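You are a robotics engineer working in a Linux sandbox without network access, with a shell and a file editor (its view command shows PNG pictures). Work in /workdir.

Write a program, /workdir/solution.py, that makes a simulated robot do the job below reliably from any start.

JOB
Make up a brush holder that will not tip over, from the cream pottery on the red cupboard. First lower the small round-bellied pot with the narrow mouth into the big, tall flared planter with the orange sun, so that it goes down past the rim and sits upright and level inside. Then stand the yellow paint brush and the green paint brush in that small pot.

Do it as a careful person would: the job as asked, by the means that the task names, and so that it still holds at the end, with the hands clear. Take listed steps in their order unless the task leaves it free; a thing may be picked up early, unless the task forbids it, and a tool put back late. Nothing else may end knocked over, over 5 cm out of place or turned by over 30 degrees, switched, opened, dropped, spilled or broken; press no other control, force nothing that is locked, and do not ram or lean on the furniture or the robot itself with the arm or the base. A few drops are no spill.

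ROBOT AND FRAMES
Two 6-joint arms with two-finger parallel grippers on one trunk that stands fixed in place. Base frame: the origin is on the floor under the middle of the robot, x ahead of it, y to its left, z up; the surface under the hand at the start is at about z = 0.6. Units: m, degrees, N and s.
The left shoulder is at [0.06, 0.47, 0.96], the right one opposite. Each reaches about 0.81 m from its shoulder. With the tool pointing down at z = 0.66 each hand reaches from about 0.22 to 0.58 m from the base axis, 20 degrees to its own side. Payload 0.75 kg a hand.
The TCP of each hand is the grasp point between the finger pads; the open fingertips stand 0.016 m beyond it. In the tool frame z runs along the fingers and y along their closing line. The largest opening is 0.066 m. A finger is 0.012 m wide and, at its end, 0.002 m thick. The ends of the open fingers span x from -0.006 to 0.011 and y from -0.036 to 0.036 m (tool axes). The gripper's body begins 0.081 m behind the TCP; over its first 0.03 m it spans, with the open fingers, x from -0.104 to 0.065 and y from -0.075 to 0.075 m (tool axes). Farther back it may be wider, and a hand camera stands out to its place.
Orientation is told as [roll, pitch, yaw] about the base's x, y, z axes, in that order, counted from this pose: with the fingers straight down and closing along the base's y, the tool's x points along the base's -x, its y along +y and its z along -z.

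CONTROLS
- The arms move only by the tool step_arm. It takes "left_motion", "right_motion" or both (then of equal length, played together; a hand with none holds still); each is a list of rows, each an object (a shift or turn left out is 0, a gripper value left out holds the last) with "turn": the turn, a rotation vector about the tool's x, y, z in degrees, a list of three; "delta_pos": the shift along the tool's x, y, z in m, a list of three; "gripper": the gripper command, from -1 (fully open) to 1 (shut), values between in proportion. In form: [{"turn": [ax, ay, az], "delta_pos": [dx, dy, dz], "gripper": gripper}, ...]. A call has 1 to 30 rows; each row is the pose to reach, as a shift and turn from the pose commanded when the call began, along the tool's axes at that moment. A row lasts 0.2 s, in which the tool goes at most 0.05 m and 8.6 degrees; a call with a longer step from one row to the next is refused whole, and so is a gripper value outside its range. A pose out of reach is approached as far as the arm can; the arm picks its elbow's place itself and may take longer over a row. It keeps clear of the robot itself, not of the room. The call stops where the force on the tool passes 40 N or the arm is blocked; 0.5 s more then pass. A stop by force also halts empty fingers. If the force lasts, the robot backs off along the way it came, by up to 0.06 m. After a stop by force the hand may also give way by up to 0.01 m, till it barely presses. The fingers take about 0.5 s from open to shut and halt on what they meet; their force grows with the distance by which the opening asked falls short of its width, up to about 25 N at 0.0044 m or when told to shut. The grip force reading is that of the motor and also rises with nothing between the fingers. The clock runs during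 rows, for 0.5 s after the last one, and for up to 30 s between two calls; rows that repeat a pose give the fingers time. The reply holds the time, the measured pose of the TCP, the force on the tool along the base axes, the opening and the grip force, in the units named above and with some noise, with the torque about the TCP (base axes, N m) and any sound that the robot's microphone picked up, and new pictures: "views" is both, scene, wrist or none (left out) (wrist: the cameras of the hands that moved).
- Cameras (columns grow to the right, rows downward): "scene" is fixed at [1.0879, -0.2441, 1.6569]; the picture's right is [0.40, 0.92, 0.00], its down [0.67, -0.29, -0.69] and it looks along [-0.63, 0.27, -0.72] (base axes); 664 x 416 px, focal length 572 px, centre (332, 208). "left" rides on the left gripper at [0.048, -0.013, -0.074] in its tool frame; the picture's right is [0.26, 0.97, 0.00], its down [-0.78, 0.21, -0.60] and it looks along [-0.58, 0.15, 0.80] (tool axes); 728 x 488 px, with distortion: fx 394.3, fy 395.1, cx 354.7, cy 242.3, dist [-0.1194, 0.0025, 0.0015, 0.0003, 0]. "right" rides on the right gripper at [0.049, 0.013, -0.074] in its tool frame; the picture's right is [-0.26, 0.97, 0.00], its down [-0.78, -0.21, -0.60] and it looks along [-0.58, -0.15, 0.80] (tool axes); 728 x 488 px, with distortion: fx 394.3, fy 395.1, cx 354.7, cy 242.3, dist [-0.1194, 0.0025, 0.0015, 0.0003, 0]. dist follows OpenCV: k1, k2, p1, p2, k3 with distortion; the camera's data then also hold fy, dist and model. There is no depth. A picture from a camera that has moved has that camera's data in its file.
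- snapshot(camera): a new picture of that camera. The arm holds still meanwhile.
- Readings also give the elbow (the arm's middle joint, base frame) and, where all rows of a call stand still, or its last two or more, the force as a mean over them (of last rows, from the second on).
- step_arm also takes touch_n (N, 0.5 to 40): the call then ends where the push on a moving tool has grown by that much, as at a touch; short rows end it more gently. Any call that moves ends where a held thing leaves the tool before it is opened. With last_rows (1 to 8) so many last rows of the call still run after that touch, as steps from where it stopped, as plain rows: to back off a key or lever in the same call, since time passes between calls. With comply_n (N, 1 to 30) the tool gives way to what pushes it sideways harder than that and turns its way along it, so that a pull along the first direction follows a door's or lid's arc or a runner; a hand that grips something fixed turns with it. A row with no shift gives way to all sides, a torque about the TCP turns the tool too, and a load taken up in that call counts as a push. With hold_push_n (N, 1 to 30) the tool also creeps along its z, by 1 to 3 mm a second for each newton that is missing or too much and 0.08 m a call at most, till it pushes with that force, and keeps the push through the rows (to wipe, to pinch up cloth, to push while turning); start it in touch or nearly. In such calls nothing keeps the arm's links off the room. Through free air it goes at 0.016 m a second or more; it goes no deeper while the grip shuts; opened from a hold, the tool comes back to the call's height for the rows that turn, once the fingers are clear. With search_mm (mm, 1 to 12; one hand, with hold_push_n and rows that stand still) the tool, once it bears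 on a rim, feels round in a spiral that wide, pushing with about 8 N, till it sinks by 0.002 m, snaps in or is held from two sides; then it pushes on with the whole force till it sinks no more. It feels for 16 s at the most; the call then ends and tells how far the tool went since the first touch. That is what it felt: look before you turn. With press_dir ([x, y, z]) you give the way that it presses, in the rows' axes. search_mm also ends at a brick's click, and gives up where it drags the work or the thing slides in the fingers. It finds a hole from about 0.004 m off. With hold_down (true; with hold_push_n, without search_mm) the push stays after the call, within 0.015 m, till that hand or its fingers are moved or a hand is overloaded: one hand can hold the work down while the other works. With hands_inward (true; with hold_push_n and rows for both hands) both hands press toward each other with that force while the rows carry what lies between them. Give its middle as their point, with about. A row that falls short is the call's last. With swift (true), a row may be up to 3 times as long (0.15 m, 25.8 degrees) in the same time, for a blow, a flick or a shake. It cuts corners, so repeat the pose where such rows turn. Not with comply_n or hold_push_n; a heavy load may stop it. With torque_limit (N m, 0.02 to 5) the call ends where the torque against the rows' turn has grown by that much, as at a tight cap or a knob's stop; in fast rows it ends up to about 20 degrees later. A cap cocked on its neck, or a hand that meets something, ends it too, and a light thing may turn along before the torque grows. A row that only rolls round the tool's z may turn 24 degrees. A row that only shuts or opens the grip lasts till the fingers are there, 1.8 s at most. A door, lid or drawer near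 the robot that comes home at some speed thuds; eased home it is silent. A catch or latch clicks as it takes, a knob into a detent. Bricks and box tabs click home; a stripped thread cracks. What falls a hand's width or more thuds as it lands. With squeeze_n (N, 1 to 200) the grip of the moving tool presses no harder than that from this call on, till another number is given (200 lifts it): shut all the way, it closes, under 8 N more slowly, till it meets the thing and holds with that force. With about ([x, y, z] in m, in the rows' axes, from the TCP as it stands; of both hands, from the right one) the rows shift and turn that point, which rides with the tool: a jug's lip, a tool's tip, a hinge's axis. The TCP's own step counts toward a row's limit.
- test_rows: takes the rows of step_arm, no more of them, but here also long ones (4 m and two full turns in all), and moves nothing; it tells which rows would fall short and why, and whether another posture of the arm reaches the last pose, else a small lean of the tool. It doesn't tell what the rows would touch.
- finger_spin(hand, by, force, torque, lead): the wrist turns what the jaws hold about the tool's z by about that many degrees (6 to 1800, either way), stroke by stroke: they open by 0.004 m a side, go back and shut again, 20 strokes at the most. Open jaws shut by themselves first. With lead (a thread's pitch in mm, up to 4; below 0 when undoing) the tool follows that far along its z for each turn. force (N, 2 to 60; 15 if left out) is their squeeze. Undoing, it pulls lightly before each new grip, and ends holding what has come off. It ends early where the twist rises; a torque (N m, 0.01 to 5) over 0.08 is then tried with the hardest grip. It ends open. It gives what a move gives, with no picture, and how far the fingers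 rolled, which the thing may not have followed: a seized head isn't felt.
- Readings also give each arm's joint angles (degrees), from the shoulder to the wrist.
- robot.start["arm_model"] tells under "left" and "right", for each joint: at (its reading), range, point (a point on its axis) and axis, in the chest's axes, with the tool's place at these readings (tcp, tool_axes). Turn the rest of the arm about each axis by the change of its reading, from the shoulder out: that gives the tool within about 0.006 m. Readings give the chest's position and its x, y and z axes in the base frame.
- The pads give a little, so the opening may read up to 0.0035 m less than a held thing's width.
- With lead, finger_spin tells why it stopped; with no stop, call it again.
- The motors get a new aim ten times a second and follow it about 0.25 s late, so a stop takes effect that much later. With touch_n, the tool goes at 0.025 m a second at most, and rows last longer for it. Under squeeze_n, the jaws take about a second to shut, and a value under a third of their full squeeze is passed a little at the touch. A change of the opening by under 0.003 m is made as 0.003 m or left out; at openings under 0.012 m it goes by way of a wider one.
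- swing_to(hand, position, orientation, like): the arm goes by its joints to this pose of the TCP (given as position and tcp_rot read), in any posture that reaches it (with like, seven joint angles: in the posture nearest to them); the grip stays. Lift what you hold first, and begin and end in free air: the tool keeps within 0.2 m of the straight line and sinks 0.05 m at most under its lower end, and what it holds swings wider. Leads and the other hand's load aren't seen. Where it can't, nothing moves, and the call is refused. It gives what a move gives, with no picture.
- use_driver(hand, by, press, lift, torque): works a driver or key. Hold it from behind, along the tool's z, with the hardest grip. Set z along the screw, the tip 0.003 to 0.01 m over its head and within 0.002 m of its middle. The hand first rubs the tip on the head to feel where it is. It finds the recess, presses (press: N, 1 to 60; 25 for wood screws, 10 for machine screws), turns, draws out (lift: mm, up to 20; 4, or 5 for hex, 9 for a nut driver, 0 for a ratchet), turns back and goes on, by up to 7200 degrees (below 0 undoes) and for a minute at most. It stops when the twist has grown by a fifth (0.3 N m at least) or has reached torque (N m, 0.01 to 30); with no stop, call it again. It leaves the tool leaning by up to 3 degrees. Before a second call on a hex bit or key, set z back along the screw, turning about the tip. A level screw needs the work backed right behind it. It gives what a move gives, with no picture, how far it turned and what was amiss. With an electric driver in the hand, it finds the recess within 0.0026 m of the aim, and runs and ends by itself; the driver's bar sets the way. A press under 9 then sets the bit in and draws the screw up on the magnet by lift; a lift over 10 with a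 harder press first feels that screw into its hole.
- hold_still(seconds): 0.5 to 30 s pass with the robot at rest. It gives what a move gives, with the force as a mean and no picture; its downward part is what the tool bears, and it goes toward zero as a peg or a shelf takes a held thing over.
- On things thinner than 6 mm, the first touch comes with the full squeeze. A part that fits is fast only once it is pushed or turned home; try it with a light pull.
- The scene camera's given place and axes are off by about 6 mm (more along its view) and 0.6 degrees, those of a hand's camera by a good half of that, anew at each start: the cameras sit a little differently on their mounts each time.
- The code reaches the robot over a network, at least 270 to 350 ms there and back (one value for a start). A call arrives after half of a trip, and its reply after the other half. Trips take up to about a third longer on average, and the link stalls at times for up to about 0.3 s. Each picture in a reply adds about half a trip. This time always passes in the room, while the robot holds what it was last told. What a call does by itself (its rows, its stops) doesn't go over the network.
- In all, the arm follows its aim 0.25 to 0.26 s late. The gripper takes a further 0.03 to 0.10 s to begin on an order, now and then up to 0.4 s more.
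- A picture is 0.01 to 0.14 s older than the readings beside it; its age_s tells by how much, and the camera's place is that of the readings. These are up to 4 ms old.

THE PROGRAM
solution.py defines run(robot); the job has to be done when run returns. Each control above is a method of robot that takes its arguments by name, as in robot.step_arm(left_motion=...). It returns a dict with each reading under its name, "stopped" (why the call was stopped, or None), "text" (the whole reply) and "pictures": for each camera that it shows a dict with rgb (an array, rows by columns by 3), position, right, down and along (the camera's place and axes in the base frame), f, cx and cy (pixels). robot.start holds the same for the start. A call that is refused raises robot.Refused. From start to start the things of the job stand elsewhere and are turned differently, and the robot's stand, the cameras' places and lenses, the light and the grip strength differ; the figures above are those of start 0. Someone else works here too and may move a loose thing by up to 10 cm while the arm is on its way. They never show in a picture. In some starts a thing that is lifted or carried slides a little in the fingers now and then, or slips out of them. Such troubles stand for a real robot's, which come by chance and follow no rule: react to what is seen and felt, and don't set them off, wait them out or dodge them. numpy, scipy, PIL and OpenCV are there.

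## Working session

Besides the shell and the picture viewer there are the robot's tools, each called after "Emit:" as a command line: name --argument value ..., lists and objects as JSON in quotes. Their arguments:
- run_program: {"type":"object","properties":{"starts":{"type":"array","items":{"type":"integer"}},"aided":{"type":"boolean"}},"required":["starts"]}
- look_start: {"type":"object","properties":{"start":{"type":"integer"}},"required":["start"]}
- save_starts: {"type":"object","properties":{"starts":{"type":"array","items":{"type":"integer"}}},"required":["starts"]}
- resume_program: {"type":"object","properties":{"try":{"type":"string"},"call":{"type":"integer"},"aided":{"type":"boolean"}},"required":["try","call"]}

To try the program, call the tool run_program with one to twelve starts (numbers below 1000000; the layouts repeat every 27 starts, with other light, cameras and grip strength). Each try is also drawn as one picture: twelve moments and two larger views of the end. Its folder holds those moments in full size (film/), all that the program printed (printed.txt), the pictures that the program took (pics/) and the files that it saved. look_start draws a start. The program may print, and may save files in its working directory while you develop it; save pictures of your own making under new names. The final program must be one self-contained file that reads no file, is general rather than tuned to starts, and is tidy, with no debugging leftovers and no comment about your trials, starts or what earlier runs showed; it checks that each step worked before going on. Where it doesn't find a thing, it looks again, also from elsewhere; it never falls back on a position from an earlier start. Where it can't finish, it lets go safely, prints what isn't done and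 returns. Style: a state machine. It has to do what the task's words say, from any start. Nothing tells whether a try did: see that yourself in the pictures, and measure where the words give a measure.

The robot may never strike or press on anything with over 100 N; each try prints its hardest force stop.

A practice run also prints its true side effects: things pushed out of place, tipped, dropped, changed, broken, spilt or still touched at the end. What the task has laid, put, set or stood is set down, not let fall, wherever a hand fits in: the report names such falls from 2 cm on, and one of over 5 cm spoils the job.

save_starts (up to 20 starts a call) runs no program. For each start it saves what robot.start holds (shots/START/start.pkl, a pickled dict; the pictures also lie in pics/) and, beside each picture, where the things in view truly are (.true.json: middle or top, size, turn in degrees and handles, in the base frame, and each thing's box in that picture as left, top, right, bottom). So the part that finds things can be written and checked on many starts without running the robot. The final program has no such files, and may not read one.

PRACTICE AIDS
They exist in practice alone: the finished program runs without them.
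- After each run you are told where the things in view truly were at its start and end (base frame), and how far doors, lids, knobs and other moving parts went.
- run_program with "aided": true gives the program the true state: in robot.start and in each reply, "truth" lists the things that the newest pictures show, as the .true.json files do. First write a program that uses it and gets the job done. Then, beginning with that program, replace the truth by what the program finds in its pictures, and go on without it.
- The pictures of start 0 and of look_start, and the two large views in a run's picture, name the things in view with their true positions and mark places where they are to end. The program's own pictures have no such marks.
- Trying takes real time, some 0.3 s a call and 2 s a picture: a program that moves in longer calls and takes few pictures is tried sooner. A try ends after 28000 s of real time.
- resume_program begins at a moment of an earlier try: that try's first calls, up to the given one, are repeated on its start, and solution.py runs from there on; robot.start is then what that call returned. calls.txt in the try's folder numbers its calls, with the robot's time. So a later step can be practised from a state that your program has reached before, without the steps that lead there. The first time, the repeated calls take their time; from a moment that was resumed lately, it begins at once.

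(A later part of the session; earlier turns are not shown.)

```bash
cd /workdir; cat > summ.py <<'E'
import json,pickle,sys
import numpy as np
for s in range(40):
    try: t=json.load(open(f'shots/{s}/pics/000_scene.true.json'))['things']
    except Exception as e: continue
    d=pickle.load(open(f'shots/{s}/start.pkl','rb'))
    print(s,'L',d['left_position'],'R',d['right_position'],'cam',d['pictures']['scene']['position'],d['pictures']['scene']['along'],d['pictures']['scene']['f'], d['chest position'])
    for x in t:
        if 'centre' in x and x['centre'][2]<0.9 or x['name'] in('candle',):
            print('    ',x['name'],x['centre'],x.get('size'),x.get('yaw'))
E
python3 summ.py
```

```text
0 L [0.3351, 0.3007, 1.0055] R [0.2881, -0.0271, 0.9864] cam [ 1.0879 -0.2441  1.6569] [-0.6327  0.272  -0.725 ] 571.5 [-0.0, 0.0, 0.9601]
     sun pinch pot [0.449, 0.085, 0.641] [0.096, 0.091, 0.082] -53.0
     paint brush [0.277, -0.013, 0.604] [0.18, 0.008, 0.008] -36.0
     paint brush [0.54, 0.215, 0.604] [0.18, 0.008, 0.008] -57.0
     sun planter [0.351, 0.182, 0.657] [0.144, 0.137, 0.113] -136.0
     candle [0.736, 0.205, 1.135] [0.022, 0.022, 0.218] -45.0
     key bunch [0.183, 0.234, 0.61] [0.11, 0.1, 0.02] -25.0
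     sun bowl [0.555, -0.019, 0.636] [0.132, 0.126, 0.071] -65.0
     rota sheet [0.174, 0.227, 0.601] None None
1 L [0.302, 0.2895, 0.9347] R [0.2893, 0.0038, 0.9283] cam [ 0.7795 -0.0489  1.4314] [-0.5838  0.2189 -0.7819] 461.3 [0.0, -0.0, 0.9599]
     sun pinch pot [0.395, 0.147, 0.641] [0.096, 0.091, 0.082] -165.0
     paint brush [0.285, 0.026, 0.604] [0.18, 0.008, 0.008] -24.0
     paint brush [0.484, 0.205, 0.604] [0.18, 0.008, 0.008] 131.0
     sun planter [0.348, 0.327, 0.657] [0.144, 0.137, 0.113] -126.0
     key bunch [0.147, 0.269, 0.61] [0.11, 0.1, 0.02] -25.0
     rota sheet [0.139, 0.262, 0.601] None None
     sun bowl [0.52, 0.017, 0.636] [0.132, 0.126, 0.071] -65.0
     candle [0.7, 0.241, 1.135] [0.022, 0.022, 0.218] -45.0
2 L [0.2952, 0.2967, 0.9561] R [0.2875, -0.0327, 0.9284] cam [ 0.4124 -0.5955  1.2858] [-0.1328  0.803  -0.581 ] 476.5 [0.0, -0.0001, 0.9599]
     sun pinch pot [0.413, 0.121, 0.641] [0.096, 0.091, 0.082] -53.0
     paint brush [0.378, -0.08, 0.604] [0.18, 0.008, 0.008] 164.0
     paint brush [0.508, 0.267, 0.604] [0.18, 0.008, 0.008] -72.0
     sun planter [0.33, 0.241, 0.657] [0.144, 0.137, 0.113] -53.0
     sun bowl [0.52, 0.017, 0.636] [0.132, 0.126, 0.071] -65.0
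     key bunch [0.148, 0.269, 0.61] [0.11, 0.1, 0.02] -25.0
     rota sheet [0.139, 0.262, 0.601] None None
     doodled cup [0.587, -0.134, 0.635] [0.088, 0.084, 0.069] -53.0
     candle [0.7, 0.24, 1.135] [0.022, 0.022, 0.218] -45.0
3 L [0.2876, -0.0316, 0.9534] R [0.2878, -0.3642, 0.9584] cam [0.3951 0.4268 1.4187] [-0.058  -0.667  -0.7428] 571.5 [-0.0001, 0.0001, 0.9601]
     sun pinch pot [0.409, -0.231, 0.641] [0.096, 0.091, 0.082] -104.0
     paint brush [0.237, -0.264, 0.604] [0.18, 0.008, 0.008] -96.0
     paint brush [0.518, -0.356, 0.604] [0.18, 0.008, 0.008] 90.0
     sun bowl [0.379, -0.406, 0.636] [0.132, 0.126, 0.071] -110.0
     key bunch [0.295, 0.036, 0.61] [0.11, 0.1, 0.02] -70.0
     sun planter [0.464, -0.052, 0.657] [0.144, 0.137, 0.113] -67.0
     rota sheet [0.283, 0.037, 0.601] None None
     doodled cup [0.32, -0.56, 0.635] [0.088, 0.084, 0.069] -98.0
4 L [0.3916, 0.2811, 0.9615] R [0.4065, -0.094, 0.9389] cam [ 0.7988 -0.3199  1.3558] [-0.568   0.4575 -0.6841] 481.0 [-0.0001, 0.0002, 0.96]
     sun pinch pot [0.449, 0.086, 0.641] [0.096, 0.091, 0.082] -53.0
     paint brush [0.378, -0.076, 0.604] [0.18, 0.008, 0.008] 153.0
     paint brush [0.483, 0.268, 0.604] [0.18, 0.008, 0.008] 140.0
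     sun planter [0.365, 0.205, 0.657] [0.144, 0.137, 0.113] -53.0
     sun bowl [0.555, -0.019, 0.636] [0.132, 0.126, 0.071] -65.0
     doodled cup [0.623, -0.169, 0.635] [0.088, 0.084, 0.069] -53.0
     key bunch [0.183, 0.234, 0.61] [0.11, 0.1, 0.02] -25.0
     rota sheet [0.174, 0.227, 0.601] None None
5 L [0.289, -0.0075, 0.8969] R [0.3111, -0.3166, 0.9346] cam [0.3614 0.5175 1.3657] [-0.0596 -0.7297 -0.6812] 571.5 [-0.0001, -0.0, 0.96]
     sun pinch pot [0.351, -0.194, 0.641] [0.096, 0.091, 0.082] -168.0
     paint brush [0.265, -0.209, 0.604] [0.18, 0.008, 0.008] -98.0
     paint brush [0.503, -0.306, 0.604] [0.18, 0.008, 0.008] 99.0
     key bunch [0.295, 0.086, 0.61] [0.11, 0.1, 0.02] -70.0
     sun planter [0.465, 0.008, 0.657] [0.144, 0.137, 0.113] -169.0
     sun bowl [0.379, -0.356, 0.636] [0.132, 0.126, 0.071] -110.0
     rota sheet [0.283, 0.087, 0.601] None None
     doodled cup [0.32, -0.51, 0.635] [0.088, 0.084, 0.069] -98.0
6 L [0.4116, 0.251, 0.9422] R [0.348, -0.0639, 0.9842] cam [ 1.0114 -0.5033  1.547 ] [-0.5922  0.4851 -0.6434] 571.5 [0.0001, -0.0001, 0.9602]
     sun pinch pot [0.484, 0.05, 0.641] [0.096, 0.091, 0.082] -53.0
     paint brush [0.382, -0.058, 0.604] [0.18, 0.008, 0.008] -36.0
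     paint brush [0.547, 0.141, 0.604] [0.18, 0.008, 0.008] -46.0
     sun planter [0.409, 0.307, 0.657] [0.144, 0.137, 0.113] 151.0
     key bunch [0.218, 0.198, 0.61] [0.11, 0.1, 0.02] -25.0
     rota sheet [0.209, 0.191, 0.601] None None
     candle [0.771, 0.17, 1.135] [0.022, 0.022, 0.218] -45.0
     sun bowl [0.591, -0.054, 0.636] [0.132, 0.126, 0.071] -65.0
7 L [0.3963, 0.1329, 0.9425] R [0.3831, -0.2629, 0.969] cam [0.1968 0.715  1.2371] [ 0.1313 -0.8194 -0.5579] 571.5 [-0.0001, 0.0, 0.96]
     sun pinch pot [0.378, -0.057, 0.641] [0.096, 0.091, 0.082] -98.0
     paint brush [0.261, -0.123, 0.604] [0.18, 0.008, 0.008] -94.0
     paint brush [0.513, -0.164, 0.604] [0.18, 0.008, 0.008] -109.0
     sun planter [0.505, 0.166, 0.657] [0.144, 0.137, 0.113] -55.0
     sun bowl [0.379, -0.206, 0.636] [0.132, 0.126, 0.071] -110.0
     doodled cup [0.32, -0.36, 0.635] [0.088, 0.084, 0.069] -98.0
     key bunch [0.295, 0.236, 0.61] [0.11, 0.1, 0.02] -70.0
     rota sheet [0.283, 0.237, 0.601] None None
8 L [0.4157, 0.0457, 0.9369] R [0.3812, -0.2638, 0.984] cam [ 0.3011 -0.7233  1.4161] [ 0.0193  0.7275 -0.6859] 502.6 [-0.0001, -0.0001, 0.96]
     sun pinch pot [0.473, -0.11, 0.641] [0.096, 0.091, 0.082] -175.0
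     paint brush [0.259, -0.198, 0.604] [0.18, 0.008, 0.008] 93.0
     paint brush [0.59, -0.205, 0.604] [0.18, 0.008, 0.008] -60.0
     sun planter [0.556, 0.073, 0.657] [0.144, 0.137, 0.113] 175.0
     sun bowl [0.429, -0.256, 0.636] [0.132, 0.126, 0.071] -110.0
     candle [0.715, -0.225, 1.135] [0.022, 0.022, 0.218] -90.0
     key bunch [0.345, 0.186, 0.61] [0.11, 0.1, 0.02] -70.0
9 L [0.2882, -0.0228, 0.9476] R [0.3117, -0.3898, 1.0136] cam [0.5989 0.4122 1.3186] [-0.3591 -0.707  -0.6093] 523.7 [-0.0, 0.0001, 0.9599]
     sun pinch pot [0.378, -0.307, 0.641] [0.096, 0.091, 0.082] -98.0
     paint brush [0.239, -0.219, 0.604] [0.18, 0.008, 0.008] 47.0
     paint brush [0.514, -0.396, 0.604] [0.18, 0.008, 0.008] -100.0
     key bunch [0.295, -0.014, 0.61] [0.11, 0.1, 0.02] -70.0
     rota sheet [0.283, -0.013, 0.601] None None
     sun planter [0.486, -0.104, 0.657] [0.144, 0.137, 0.113] 104.0
     candle [0.665, -0.425, 1.135] [0.022, 0.022, 0.218] -90.0
10 L [0.3607, 0.2123, 1.0089] R [0.3394, -0.0994, 0.9871] cam [-0.109   0.3705  1.4149] [ 0.5417 -0.3881 -0.7456] 571.5 [0.0, 0.0, 0.9597]
     sun pinch pot [0.484, 0.05, 0.641] [0.096, 0.091, 0.082] -53.0
     paint brush [0.443, -0.159, 0.604] [0.18, 0.008, 0.008] 156.0
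     paint brush [0.546, 0.181, 0.604] [0.18, 0.008, 0.008] -180.0
     sun planter [0.382, 0.273, 0.657] [0.144, 0.137, 0.113] 59.0
     key bunch [0.218, 0.198, 0.61] [0.11, 0.1, 0.02] -25.0
     rota sheet [0.209, 0.191, 0.601] None None
     sun bowl [0.591, -0.054, 0.636] [0.132, 0.126, 0.071] -65.0
11 L [0.3793, 0.2972, 0.9218] R [0.4074, -0.091, 0.9249] cam [ 0.9991 -0.3763  1.6994] [-0.5462  0.3583 -0.7571] 571.5 [0.0002, 0.0, 0.96]
     sun pinch pot [0.496, 0.128, 0.641] [0.096, 0.091, 0.082] 135.0
     paint brush [0.432, -0.088, 0.604] [0.18, 0.008, 0.008] 138.0
     paint brush [0.465, 0.272, 0.604] [0.18, 0.008, 0.008] -50.0
     sun planter [0.337, 0.158, 0.657] [0.144, 0.137, 0.113] 44.0
     sun bowl [0.555, -0.019, 0.636] [0.132, 0.126, 0.071] -65.0
     doodled cup [0.623, -0.169, 0.635] [0.088, 0.084, 0.069] -53.0
     key bunch [0.183, 0.234, 0.61] [0.11, 0.1, 0.02] -25.0
     rota sheet [0.174, 0.227, 0.601] None None
12 L [0.3724, 0.1909, 1.0228] R [0.3457, -0.0754, 0.9835] cam [ 0.4996 -0.5395  1.3487] [-0.2143  0.7202 -0.6599] 518.0 [0.0002, 0.0002, 0.9601]
     sun pinch pot [0.484, 0.05, 0.641] [0.096, 0.091, 0.082] -53.0
     paint brush [0.366, -0.045, 0.604] [0.18, 0.008, 0.008] -37.0
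     paint brush [0.546, 0.168, 0.604] [0.18, 0.008, 0.008] -49.0
     sun planter [0.4, 0.17, 0.657] [0.144, 0.137, 0.113] -53.0
     sun bowl [0.591, -0.054, 0.636] [0.132, 0.126, 0.071] -65.0
     key bunch [0.218, 0.198, 0.61] [0.11, 0.1, 0.02] -25.0
13 L [0.2714, 0.3188, 0.9908] R [0.3534, -0.0131, 0.9743] cam [ 0.9587 -0.6565  1.4264] [-0.5775  0.6324 -0.5164] 571.5 [-0.0002, -0.0001, 0.9598]
     sun pinch pot [0.413, 0.121, 0.641] [0.096, 0.091, 0.082] -53.0
     paint brush [0.278, -0.012, 0.604] [0.18, 0.008, 0.008] -40.0
     paint brush [0.515, 0.227, 0.604] [0.18, 0.008, 0.008] 150.0
     sun planter [0.309, 0.332, 0.657] [0.144, 0.137, 0.113] -132.0
     sun bowl [0.52, 0.017, 0.636] [0.132, 0.126, 0.071] -65.0
     key bunch [0.148, 0.269, 0.61] [0.11, 0.1, 0.02] -25.0
     rota sheet [0.139, 0.262, 0.601] None None
     doodled cup [0.587, -0.134, 0.635] [0.088, 0.084, 0.069] -53.0
14 L [0.3868, 0.2876, 0.928] R [0.284, -0.0558, 0.9264] cam [ 0.8169 -0.2727  1.3678] [-0.5917  0.4254 -0.6848] 524.1 [0.0001, 0.0001, 0.9599]
     sun pinch pot [0.491, 0.131, 0.641] [0.096, 0.091, 0.082] 129.0
     paint brush [0.355, -0.045, 0.604] [0.18, 0.008, 0.008] -76.0
     paint brush [0.483, 0.286, 0.604] [0.18, 0.008, 0.008] 120.0
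     sun planter [0.384, 0.213, 0.657] [0.144, 0.137, 0.113] 44.0
     key bunch [0.183, 0.234, 0.61] [0.11, 0.1, 0.02] -25.0
     rota sheet [0.174, 0.227, 0.601] None None
     sun bowl [0.555, -0.019, 0.636] [0.132, 0.126, 0.071] -65.0
15 L [0.3946, 0.1381, 0.9353] R [0.3708, -0.1934, 1.0154] cam [0.5219 0.6383 1.3221] [-0.2653 -0.6968 -0.6664] 571.5 [0.0001, -0.0001, 0.9597]
     sun pinch pot [0.378, -0.057, 0.641] [0.096, 0.091, 0.082] -98.0
     paint brush [0.222, 0.021, 0.604] [0.18, 0.008, 0.008] 120.0
     paint brush [0.525, -0.134, 0.604] [0.18, 0.008, 0.008] -60.0
     sun planter [0.454, 0.137, 0.657] [0.144, 0.137, 0.113] -5.0
     key bunch [0.295, 0.236, 0.61] [0.11, 0.1, 0.02] -70.0
     rota sheet [0.283, 0.237, 0.601] None None
16 L [0.3888, 0.2619, 0.9471] R [0.286, -0.0438, 0.9507] cam [ 0.5376 -0.6018  1.3017] [-0.2647  0.7898 -0.5534] 571.5 [-0.0003, 0.0001, 0.96]
     sun pinch pot [0.438, 0.066, 0.641] [0.096, 0.091, 0.082] 43.0
     paint brush [0.286, 0.002, 0.604] [0.18, 0.008, 0.008] 118.0
     paint brush [0.577, 0.164, 0.604] [0.18, 0.008, 0.008] 129.0
     sun planter [0.365, 0.205, 0.657] [0.144, 0.137, 0.113] -53.0
     key bunch [0.183, 0.234, 0.61] [0.11, 0.1, 0.02] -25.0
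     rota sheet [0.174, 0.227, 0.601] None None
     sun bowl [0.555, -0.019, 0.636] [0.132, 0.126, 0.071] -65.0
17 L [0.3567, 0.3009, 0.9575] R [0.2896, -0.0058, 0.9493] cam [ 0.7598 -0.4031  1.3205] [-0.5284  0.5969 -0.6037] 553.2 [0.0001, 0.0002, 0.9601]
     sun pinch pot [0.413, 0.121, 0.641] [0.096, 0.091, 0.082] -53.0
     paint brush [0.277, 0.043, 0.604] [0.18, 0.008, 0.008] 125.0
     paint brush [0.547, 0.209, 0.604] [0.18, 0.008, 0.008] -21.0
     sun planter [0.359, 0.306, 0.657] [0.144, 0.137, 0.113] -124.0
     sun bowl [0.52, 0.017, 0.636] [0.132, 0.126, 0.071] -65.0
     key bunch [0.147, 0.269, 0.61] [0.11, 0.1, 0.02] -25.0
     rota sheet [0.139, 0.262, 0.601] None None
18 L [0.3255, 0.2628, 1.0065] R [0.2864, -0.0379, 0.9479] cam [ 0.4497 -0.8292  1.5232] [-0.0904  0.7597 -0.644 ] 571.5 [-0.0, -0.0, 0.96]
     sun pinch pot [0.454, 0.158, 0.641] [0.096, 0.091, 0.082] -43.0
     paint brush [0.398, -0.037, 0.604] [0.18, 0.008, 0.008] -58.0
     paint brush [0.528, 0.23, 0.604] [0.18, 0.008, 0.008] -37.0
     sun planter [0.33, 0.241, 0.657] [0.144, 0.137, 0.113] -53.0
     candle [0.7, 0.24, 1.135] [0.022, 0.022, 0.218] -45.0
     sun bowl [0.52, 0.017, 0.636] [0.132, 0.126, 0.071] -65.0
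     key bunch [0.148, 0.269, 0.61] [0.11, 0.1, 0.02] -25.0
     doodled cup [0.587, -0.134, 0.635] [0.088, 0.084, 0.069] -53.0
     rota sheet [0.139, 0.262, 0.601] None None
19 L [0.4433, 0.2751, 0.993] R [0.3422, -0.0877, 1.0036] cam [ 0.6927 -0.851   1.4251] [-0.3304  0.7758 -0.5376] 571.5 [0.0, 0.0001, 0.9601]
     sun pinch pot [0.449, 0.085, 0.641] [0.096, 0.091, 0.082] -53.0
     paint brush [0.373, -0.068, 0.604] [0.18, 0.008, 0.008] 103.0
     paint brush [0.491, 0.262, 0.604] [0.18, 0.008, 0.008] -46.0
     candle [0.736, 0.205, 1.135] [0.022, 0.022, 0.218] -45.0
     sun planter [0.365, 0.205, 0.657] [0.144, 0.137, 0.113] -53.0
20 L [0.2893, -0.0048, 0.9489] R [0.3891, -0.362, 1.0219] cam [0.453  0.4477 1.4619] [-0.1024 -0.6695 -0.7358] 488.7 [0.0, 0.0, 0.96]
     sun pinch pot [0.401, -0.208, 0.641] [0.096, 0.091, 0.082] 88.0
     paint brush [0.237, -0.134, 0.604] [0.18, 0.008, 0.008] -81.0
     paint brush [0.56, -0.316, 0.604] [0.18, 0.008, 0.008] 78.0
     candle [0.715, -0.325, 1.135] [0.022, 0.022, 0.218] -90.0
     key bunch [0.345, 0.086, 0.61] [0.11, 0.1, 0.02] -70.0
     rota sheet [0.333, 0.087, 0.601] None None
     sun planter [0.523, 0.015, 0.657] [0.144, 0.137, 0.113] -53.0
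     sun bowl [0.429, -0.356, 0.636] [0.132, 0.126, 0.071] -110.0
21 L [0.2876, -0.0313, 0.9509] R [0.3743, -0.4506, 0.9288] cam [ 0.1037 -0.9436  1.2387] [ 0.3077  0.7836 -0.5397] 446.2 [0.0002, -0.0003, 0.9601]
     sun pinch pot [0.378, -0.307, 0.641] [0.096, 0.091, 0.082] -98.0
     paint brush [0.241, -0.406, 0.604] [0.18, 0.008, 0.008] 86.0
     paint brush [0.518, -0.371, 0.604] [0.18, 0.008, 0.008] -78.0
     sun bowl [0.379, -0.456, 0.636] [0.132, 0.126, 0.071] -110.0
     key bunch [0.295, -0.014, 0.61] [0.11, 0.1, 0.02] -70.0
     doodled cup [0.32, -0.61, 0.635] [0.088, 0.084, 0.069] -98.0
     rota sheet [0.283, -0.013, 0.601] None None
     candle [0.665, -0.425, 1.135] [0.022, 0.022, 0.218] -90.0
22 L [0.3495, 0.3318, 0.9847] R [0.2835, -0.0579, 0.8978] cam [ 0.7333 -0.427   1.3457] [-0.4696  0.5872 -0.6593] 464.0 [0.0001, -0.0, 0.96]
     sun pinch pot [0.413, 0.121, 0.641] [0.096, 0.091, 0.082] -53.0
     paint brush [0.403, -0.059, 0.604] [0.18, 0.008, 0.008] -34.0
     paint brush [0.569, 0.162, 0.604] [0.18, 0.008, 0.008] 132.0
     sun planter [0.33, 0.241, 0.657] [0.144, 0.137, 0.113] -53.0
     sun bowl [0.52, 0.017, 0.636] [0.132, 0.126, 0.071] -65.0
     candle [0.7, 0.24, 1.135] [0.022, 0.022, 0.218] -45.0
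     doodled cup [0.587, -0.134, 0.635] [0.088, 0.084, 0.069] -53.0
     key bunch [0.148, 0.269, 0.61] [0.11, 0.1, 0.02] -25.0
     rota sheet [0.139, 0.262, 0.601] None None
23 L [0.3539, -0.0125, 0.9567] R [0.3717, -0.4631, 1.0148] cam [ 0.0242 -0.7781  1.3795] [ 0.3529  0.6457 -0.6772] 571.5 [-0.0, -0.0001, 0.96]
     sun pinch pot [0.343, -0.205, 0.641] [0.096, 0.091, 0.082] -3.0
     paint brush [0.249, -0.282, 0.604] [0.18, 0.008, 0.008] 73.0
     paint brush [0.538, -0.324, 0.604] [0.18, 0.008, 0.008] -101.0
     candle [0.665, -0.325, 1.135] [0.022, 0.022, 0.218] -90.0
     sun planter [0.502, -0.038, 0.657] [0.144, 0.137, 0.113] -116.0
     key bunch [0.295, 0.086, 0.61] [0.11, 0.1, 0.02] -70.0
     rota sheet [0.283, 0.087, 0.601] None None
     doodled cup [0.32, -0.51, 0.635] [0.088, 0.084, 0.069] -98.0
     sun bowl [0.379, -0.356, 0.636] [0.132, 0.126, 0.071] -110.0
24 L [0.275, 0.3157, 0.9604] R [0.2881, 0.0206, 0.9396] cam [ 0.5673 -0.4381  1.3457] [-0.3929  0.6201 -0.6791] 553.3 [0.0002, -0.0001, 0.9601]
     sun pinch pot [0.413, 0.121, 0.641] [0.096, 0.091, 0.082] -53.0
     paint brush [0.282, -0.009, 0.604] [0.18, 0.008, 0.008] 145.0
     paint brush [0.424, 0.27, 0.604] [0.18, 0.008, 0.008] 53.0
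     sun planter [0.357, 0.364, 0.657] [0.144, 0.137, 0.113] -146.0
     sun bowl [0.52, 0.017, 0.636] [0.132, 0.126, 0.071] -65.0
     key bunch [0.147, 0.269, 0.61] [0.11, 0.1, 0.02] -25.0
     rota sheet [0.139, 0.262, 0.601] None None
25 L [0.2888, -0.0007, 0.897] R [0.2799, -0.4203, 0.9252] cam [ 0.6285 -0.6026  1.4769] [-0.2793  0.4508 -0.8478] 513.0 [0.0001, 0.0002, 0.9599]
     sun pinch pot [0.428, -0.257, 0.641] [0.096, 0.091, 0.082] -98.0
     paint brush [0.255, -0.265, 0.604] [0.18, 0.008, 0.008] -108.0
     paint brush [0.558, -0.293, 0.604] [0.18, 0.008, 0.008] 84.0
     key bunch [0.345, 0.036, 0.61] [0.11, 0.1, 0.02] -70.0
     rota sheet [0.333, 0.037, 0.601] None None
     sun bowl [0.429, -0.406, 0.636] [0.132, 0.126, 0.071] -110.0
     doodled cup [0.37, -0.56, 0.635] [0.088, 0.084, 0.069] -98.0
     sun planter [0.527, -0.07, 0.657] [0.144, 0.137, 0.113] -127.0
26 L [0.344, 0.315, 0.9344] R [0.2849, -0.0509, 0.8975] cam [ 0.4251 -0.5756  1.2847] [-0.1699  0.8016 -0.5732] 526.0 [-0.0001, -0.0001, 0.9602]
     sun pinch pot [0.449, 0.085, 0.641] [0.096, 0.091, 0.082] -53.0
     paint brush [0.313, 0.002, 0.604] [0.18, 0.008, 0.008] 136.0
     paint brush [0.515, 0.228, 0.604] [0.18, 0.008, 0.008] -57.0
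     sun planter [0.365, 0.205, 0.657] [0.144, 0.137, 0.113] -53.0
     key bunch [0.183, 0.234, 0.61] [0.11, 0.1, 0.02] -25.0
     rota sheet [0.174, 0.227, 0.601] None None
     sun bowl [0.555, -0.019, 0.636] [0.132, 0.126, 0.071] -65.0
27 L [0.3566, 0.3235, 1.0299] R [0.405, -0.1008, 0.9295] cam [ 0.8593 -0.1081  1.4297] [-0.5902  0.3    -0.7494] 484.5 [-0.0001, 0.0002, 0.9602]
     sun pinch pot [0.449, 0.086, 0.641] [0.096, 0.091, 0.082] -53.0
     paint brush [0.277, -0.013, 0.604] [0.18, 0.008, 0.008] -36.0
     paint brush [0.54, 0.215, 0.604] [0.18, 0.008, 0.008] -57.0
     sun bowl [0.555, -0.019, 0.636] [0.132, 0.126, 0.071] -65.0
     doodled cup [0.623, -0.169, 0.635] [0.088, 0.084, 0.069] -53.0
     sun planter [0.351, 0.182, 0.657] [0.144, 0.137, 0.113] -136.0
     candle [0.735, 0.205, 1.135] [0.022, 0.022, 0.218] -45.0
28 L [0.3158, 0.3649, 1.0111] R [0.2892, -0.0101, 0.9429] cam [ 0.7857 -0.128   1.4001] [-0.6     0.2997 -0.7417] 471.0 [0.0, -0.0, 0.9599]
     sun pinch pot [0.395, 0.147, 0.641] [0.096, 0.091, 0.082] -165.0
     paint brush [0.285, 0.026, 0.604] [0.18, 0.008, 0.008] -24.0
     paint brush [0.484, 0.205, 0.604] [0.18, 0.008, 0.008] 131.0
     sun planter [0.348, 0.327, 0.657] [0.144, 0.137, 0.113] -126.0
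     sun bowl [0.52, 0.017, 0.636] [0.132, 0.126, 0.071] -65.0
     candle [0.7, 0.241, 1.135] [0.022, 0.022, 0.218] -45.0
29 L [0.3395, 0.3011, 1.0141] R [0.2848, -0.05, 0.8971] cam [ 0.8502 -0.0513  1.4474] [-0.6404  0.1698 -0.749 ] 499.6 [0.0001, -0.0, 0.9598]
     sun pinch pot [0.413, 0.121, 0.641] [0.096, 0.091, 0.082] -53.0
     paint brush [0.378, -0.08, 0.604] [0.18, 0.008, 0.008] 164.0
     paint brush [0.508, 0.267, 0.604] [0.18, 0.008, 0.008] -72.0
     sun bowl [0.52, 0.017, 0.636] [0.132, 0.126, 0.071] -65.0
     sun planter [0.33, 0.241, 0.657] [0.144, 0.137, 0.113] -53.0
     candle [0.7, 0.24, 1.135] [0.022, 0.022, 0.218] -45.0
     doodled cup [0.587, -0.134, 0.635] [0.088, 0.084, 0.069] -53.0
30 L [0.2888, -0.016, 0.9316] R [0.36, -0.4546, 1.0013] cam [0.5097 0.3583 1.442 ] [-0.1936 -0.5844 -0.788 ] 571.5 [-0.0001, 0.0002, 0.96]
     sun pinch pot [0.409, -0.231, 0.641] [0.096, 0.091, 0.082] -104.0
     paint brush [0.237, -0.264, 0.604] [0.18, 0.008, 0.008] -96.0
     paint brush [0.518, -0.356, 0.604] [0.18, 0.008, 0.008] 90.0
     key bunch [0.295, 0.036, 0.61] [0.11, 0.1, 0.02] -70.0
     sun planter [0.464, -0.052, 0.657] [0.144, 0.137, 0.113] -67.0
     rota sheet [0.283, 0.037, 0.601] None None
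     sun bowl [0.379, -0.406, 0.636] [0.132, 0.126, 0.071] -110.0
     doodled cup [0.32, -0.56, 0.635] [0.088, 0.084, 0.069] -98.0
31 L [0.4076, 0.2571, 0.994] R [0.2841, -0.0543, 0.9526] cam [ 0.889  -0.1781  1.3489] [-0.6748  0.3121 -0.6688] 492.7 [-0.0001, 0.0, 0.96]
     sun pinch pot [0.449, 0.085, 0.641] [0.096, 0.091, 0.082] -53.0
     paint brush [0.378, -0.076, 0.604] [0.18, 0.008, 0.008] 153.0
     paint brush [0.483, 0.268, 0.604] [0.18, 0.008, 0.008] 140.0
     sun planter [0.365, 0.205, 0.657] [0.144, 0.137, 0.113] -53.0
     sun bowl [0.555, -0.019, 0.636] [0.132, 0.126, 0.071] -65.0
32 L [0.2881, -0.024, 0.8966] R [0.3685, -0.4118, 0.9294] cam [0.6037 0.3559 1.4259] [-0.3201 -0.5323 -0.7837] 571.5 [-0.0001, 0.0, 0.9601]
     sun pinch pot [0.351, -0.194, 0.641] [0.096, 0.091, 0.082] -168.0
     paint brush [0.265, -0.209, 0.604] [0.18, 0.008, 0.008] -98.0
     paint brush [0.503, -0.306, 0.604] [0.18, 0.008, 0.008] 99.0
     sun bowl [0.379, -0.356, 0.636] [0.132, 0.126, 0.071] -110.0
     sun planter [0.465, 0.008, 0.657] [0.144, 0.137, 0.113] -170.0
     key bunch [0.295, 0.086, 0.61] [0.11, 0.1, 0.02] -70.0
     rota sheet [0.283, 0.087, 0.601] None None
     doodled cup [0.32, -0.51, 0.635] [0.088, 0.084, 0.069] -98.0
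33 L [0.3975, 0.2648, 0.9644] R [0.3986, -0.1259, 0.9512] cam [ 0.8008 -0.42    1.2378] [-0.5815  0.5884 -0.5618] 473.2 [0.0, -0.0001, 0.96]
     sun pinch pot [0.484, 0.05, 0.641] [0.096, 0.091, 0.082] -53.0
     paint brush [0.382, -0.058, 0.604] [0.18, 0.008, 0.008] -36.0
     paint brush [0.547, 0.141, 0.604] [0.18, 0.008, 0.008] -46.0
     sun planter [0.409, 0.307, 0.657] [0.144, 0.137, 0.113] 151.0
     sun bowl [0.591, -0.054, 0.636] [0.132, 0.126, 0.071] -65.0
     key bunch [0.218, 0.198, 0.61] [0.11, 0.1, 0.02] -25.0
     rota sheet [0.209, 0.191, 0.601] None None
     doodled cup [0.658, -0.205, 0.635] [0.088, 0.084, 0.069] -53.0
34 L [0.4072, 0.095, 0.9563] R [0.4197, -0.2955, 0.9785] cam [0.3479 0.4808 1.4829] [-0.0448 -0.5939 -0.8033] 454.6 [0.0, -0.0, 0.96]
     sun pinch pot [0.378, -0.057, 0.641] [0.096, 0.091, 0.082] -98.0
     paint brush [0.261, -0.123, 0.604] [0.18, 0.008, 0.008] -94.0
     paint brush [0.513, -0.164, 0.604] [0.18, 0.008, 0.008] -109.0
     candle [0.665, -0.175, 1.135] [0.022, 0.022, 0.218] -90.0
     sun planter [0.505, 0.166, 0.657] [0.144, 0.137, 0.113] -55.0
     sun bowl [0.379, -0.206, 0.636] [0.132, 0.126, 0.071] -110.0
35 L [0.4051, 0.102, 0.9368] R [0.4625, -0.3583, 0.9233] cam [0.4163 0.7349 1.6636] [-0.08   -0.6737 -0.7347] 571.5 [0.0001, -0.0, 0.9599]
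     sun pinch pot [0.473, -0.11, 0.641] [0.096, 0.091, 0.082] -175.0
     paint brush [0.259, -0.198, 0.604] [0.18, 0.008, 0.008] 93.0
     paint brush [0.59, -0.205, 0.604] [0.18, 0.008, 0.008] -60.0
     sun bowl [0.429, -0.256, 0.636] [0.132, 0.126, 0.071] -110.0
     doodled cup [0.37, -0.41, 0.635] [0.088, 0.084, 0.069] -98.0
     sun planter [0.556, 0.073, 0.657] [0.144, 0.137, 0.113] 175.0
     key bunch [0.345, 0.186, 0.61] [0.11, 0.1, 0.02] -70.0
     candle [0.715, -0.225, 1.135] [0.022, 0.022, 0.218] -90.0
     rota sheet [0.333, 0.187, 0.601] None None
36 L [0.2854, -0.0418, 0.8961] R [0.2964, -0.3782, 0.9314] cam [0.4435 0.4999 1.2705] [-0.2045 -0.7889 -0.5795] 571.5 [-0.0, -0.0002, 0.96]
     sun pinch pot [0.378, -0.307, 0.641] [0.096, 0.091, 0.082] -98.0
     paint brush [0.239, -0.219, 0.604] [0.18, 0.008, 0.008] 47.0
     paint brush [0.514, -0.396, 0.604] [0.18, 0.008, 0.008] -100.0
     key bunch [0.295, -0.014, 0.61] [0.11, 0.1, 0.02] -70.0
     rota sheet [0.283, -0.013, 0.601] None None
     sun bowl [0.379, -0.456, 0.636] [0.132, 0.126, 0.071] -110.0
     sun planter [0.486, -0.104, 0.657] [0.144, 0.137, 0.113] 104.0
     doodled cup [0.32, -0.61, 0.635] [0.088, 0.084, 0.069] -98.0
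37 L [0.4099, 0.2181, 0.9495] R [0.3921, -0.143, 0.9224] cam [ 0.4997 -0.6474  1.2376] [-0.1789  0.8139 -0.5528] 420.5 [0.0001, 0.0, 0.96]
     sun pinch pot [0.484, 0.05, 0.641] [0.096, 0.091, 0.082] -53.0
     paint brush [0.443, -0.159, 0.604] [0.18, 0.008, 0.008] 156.0
     paint brush [0.546, 0.181, 0.604] [0.18, 0.008, 0.008] -180.0
     sun planter [0.382, 0.273, 0.657] [0.144, 0.137, 0.113] 59.0
     sun bowl [0.591, -0.054, 0.636] [0.132, 0.126, 0.071] -65.0
     key bunch [0.218, 0.198, 0.61] [0.11, 0.1, 0.02] -25.0
     rota sheet [0.209, 0.191, 0.601] None None
     doodled cup [0.658, -0.205, 0.635] [0.088, 0.084, 0.069] -53.0
     candle [0.771, 0.17, 1.135] [0.022, 0.022, 0.218] -45.0
38 L [0.3538, 0.3274, 0.9553] R [0.3526, -0.0211, 0.9527] cam [ 0.9141 -0.2803  1.3225] [-0.6561  0.3898 -0.6462] 484.3 [-0.0002, -0.0002, 0.9602]
     sun pinch pot [0.496, 0.128, 0.641] [0.096, 0.091, 0.082] 135.0
     paint brush [0.432, -0.088, 0.604] [0.18, 0.008, 0.008] 138.0
     paint brush [0.464, 0.272, 0.604] [0.18, 0.008, 0.008] -50.0
     sun planter [0.337, 0.158, 0.657] [0.144, 0.137, 0.113] 44.0
     sun bowl [0.555, -0.019, 0.636] [0.132, 0.126, 0.071] -65.0
     key bunch [0.183, 0.234, 0.61] [0.11, 0.1, 0.02] -25.0
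     rota sheet [0.174, 0.227, 0.601] None None
     candle [0.735, 0.205, 1.135] [0.022, 0.022, 0.218] -45.0
     doodled cup [0.623, -0.169, 0.635] [0.088, 0.084, 0.069] -53.0
39 L [0.404, 0.2634, 0.9511] R [0.4035, -0.1078, 0.9432] cam [0.8498 0.0077 1.4404] [-0.5959  0.0861 -0.7984] 445.5 [0.0, -0.0, 0.9599]
     sun pinch pot [0.484, 0.05, 0.641] [0.096, 0.091, 0.082] -53.0
     paint brush [0.366, -0.045, 0.604] [0.18, 0.008, 0.008] -37.0
     paint brush [0.546, 0.169, 0.604] [0.18, 0.008, 0.008] -49.0
     sun planter [0.4, 0.17, 0.657] [0.144, 0.137, 0.113] -53.0
     sun bowl [0.591, -0.054, 0.636] [0.132, 0.126, 0.071] -65.0
     key bunch [0.218, 0.198, 0.61] [0.11, 0.1, 0.02] -25.0
     rota sheet [0.209, 0.192, 0.601] None None
```

```bash
cd /workdir; cat > mont.py <<'E'
import pickle,sys,cv2,numpy as np
def mont(starts,cam,out,cols=3):
    ims=[]
    for s in starts:
        d=pickle.load(open(f'shots/{s}/start.pkl','rb'))
        im=d['pictures'][cam]['rgb'][:,:,::-1].copy()
        cv2.putText(im,str(s),(5,25),0,0.8,(0,255,255),2)
        ims.append(im)
    while len(ims)%cols: ims.append(np.zeros_like(ims[0]))
    cv2.imwrite(out,np.vstack([np.hstack(ims[i:i+cols]) for i in range(0,len(ims),cols)]))
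mont(range(0,9),'scene','m0.png');mont(range(9,18),'scene','m1.png');mont(range(18,27),'scene','m2.png')
mont(range(0,9),'right','mr.png');mont(range(0,9),'left','ml.png')
E
python3 mont.py
```

```text
(no output)
```

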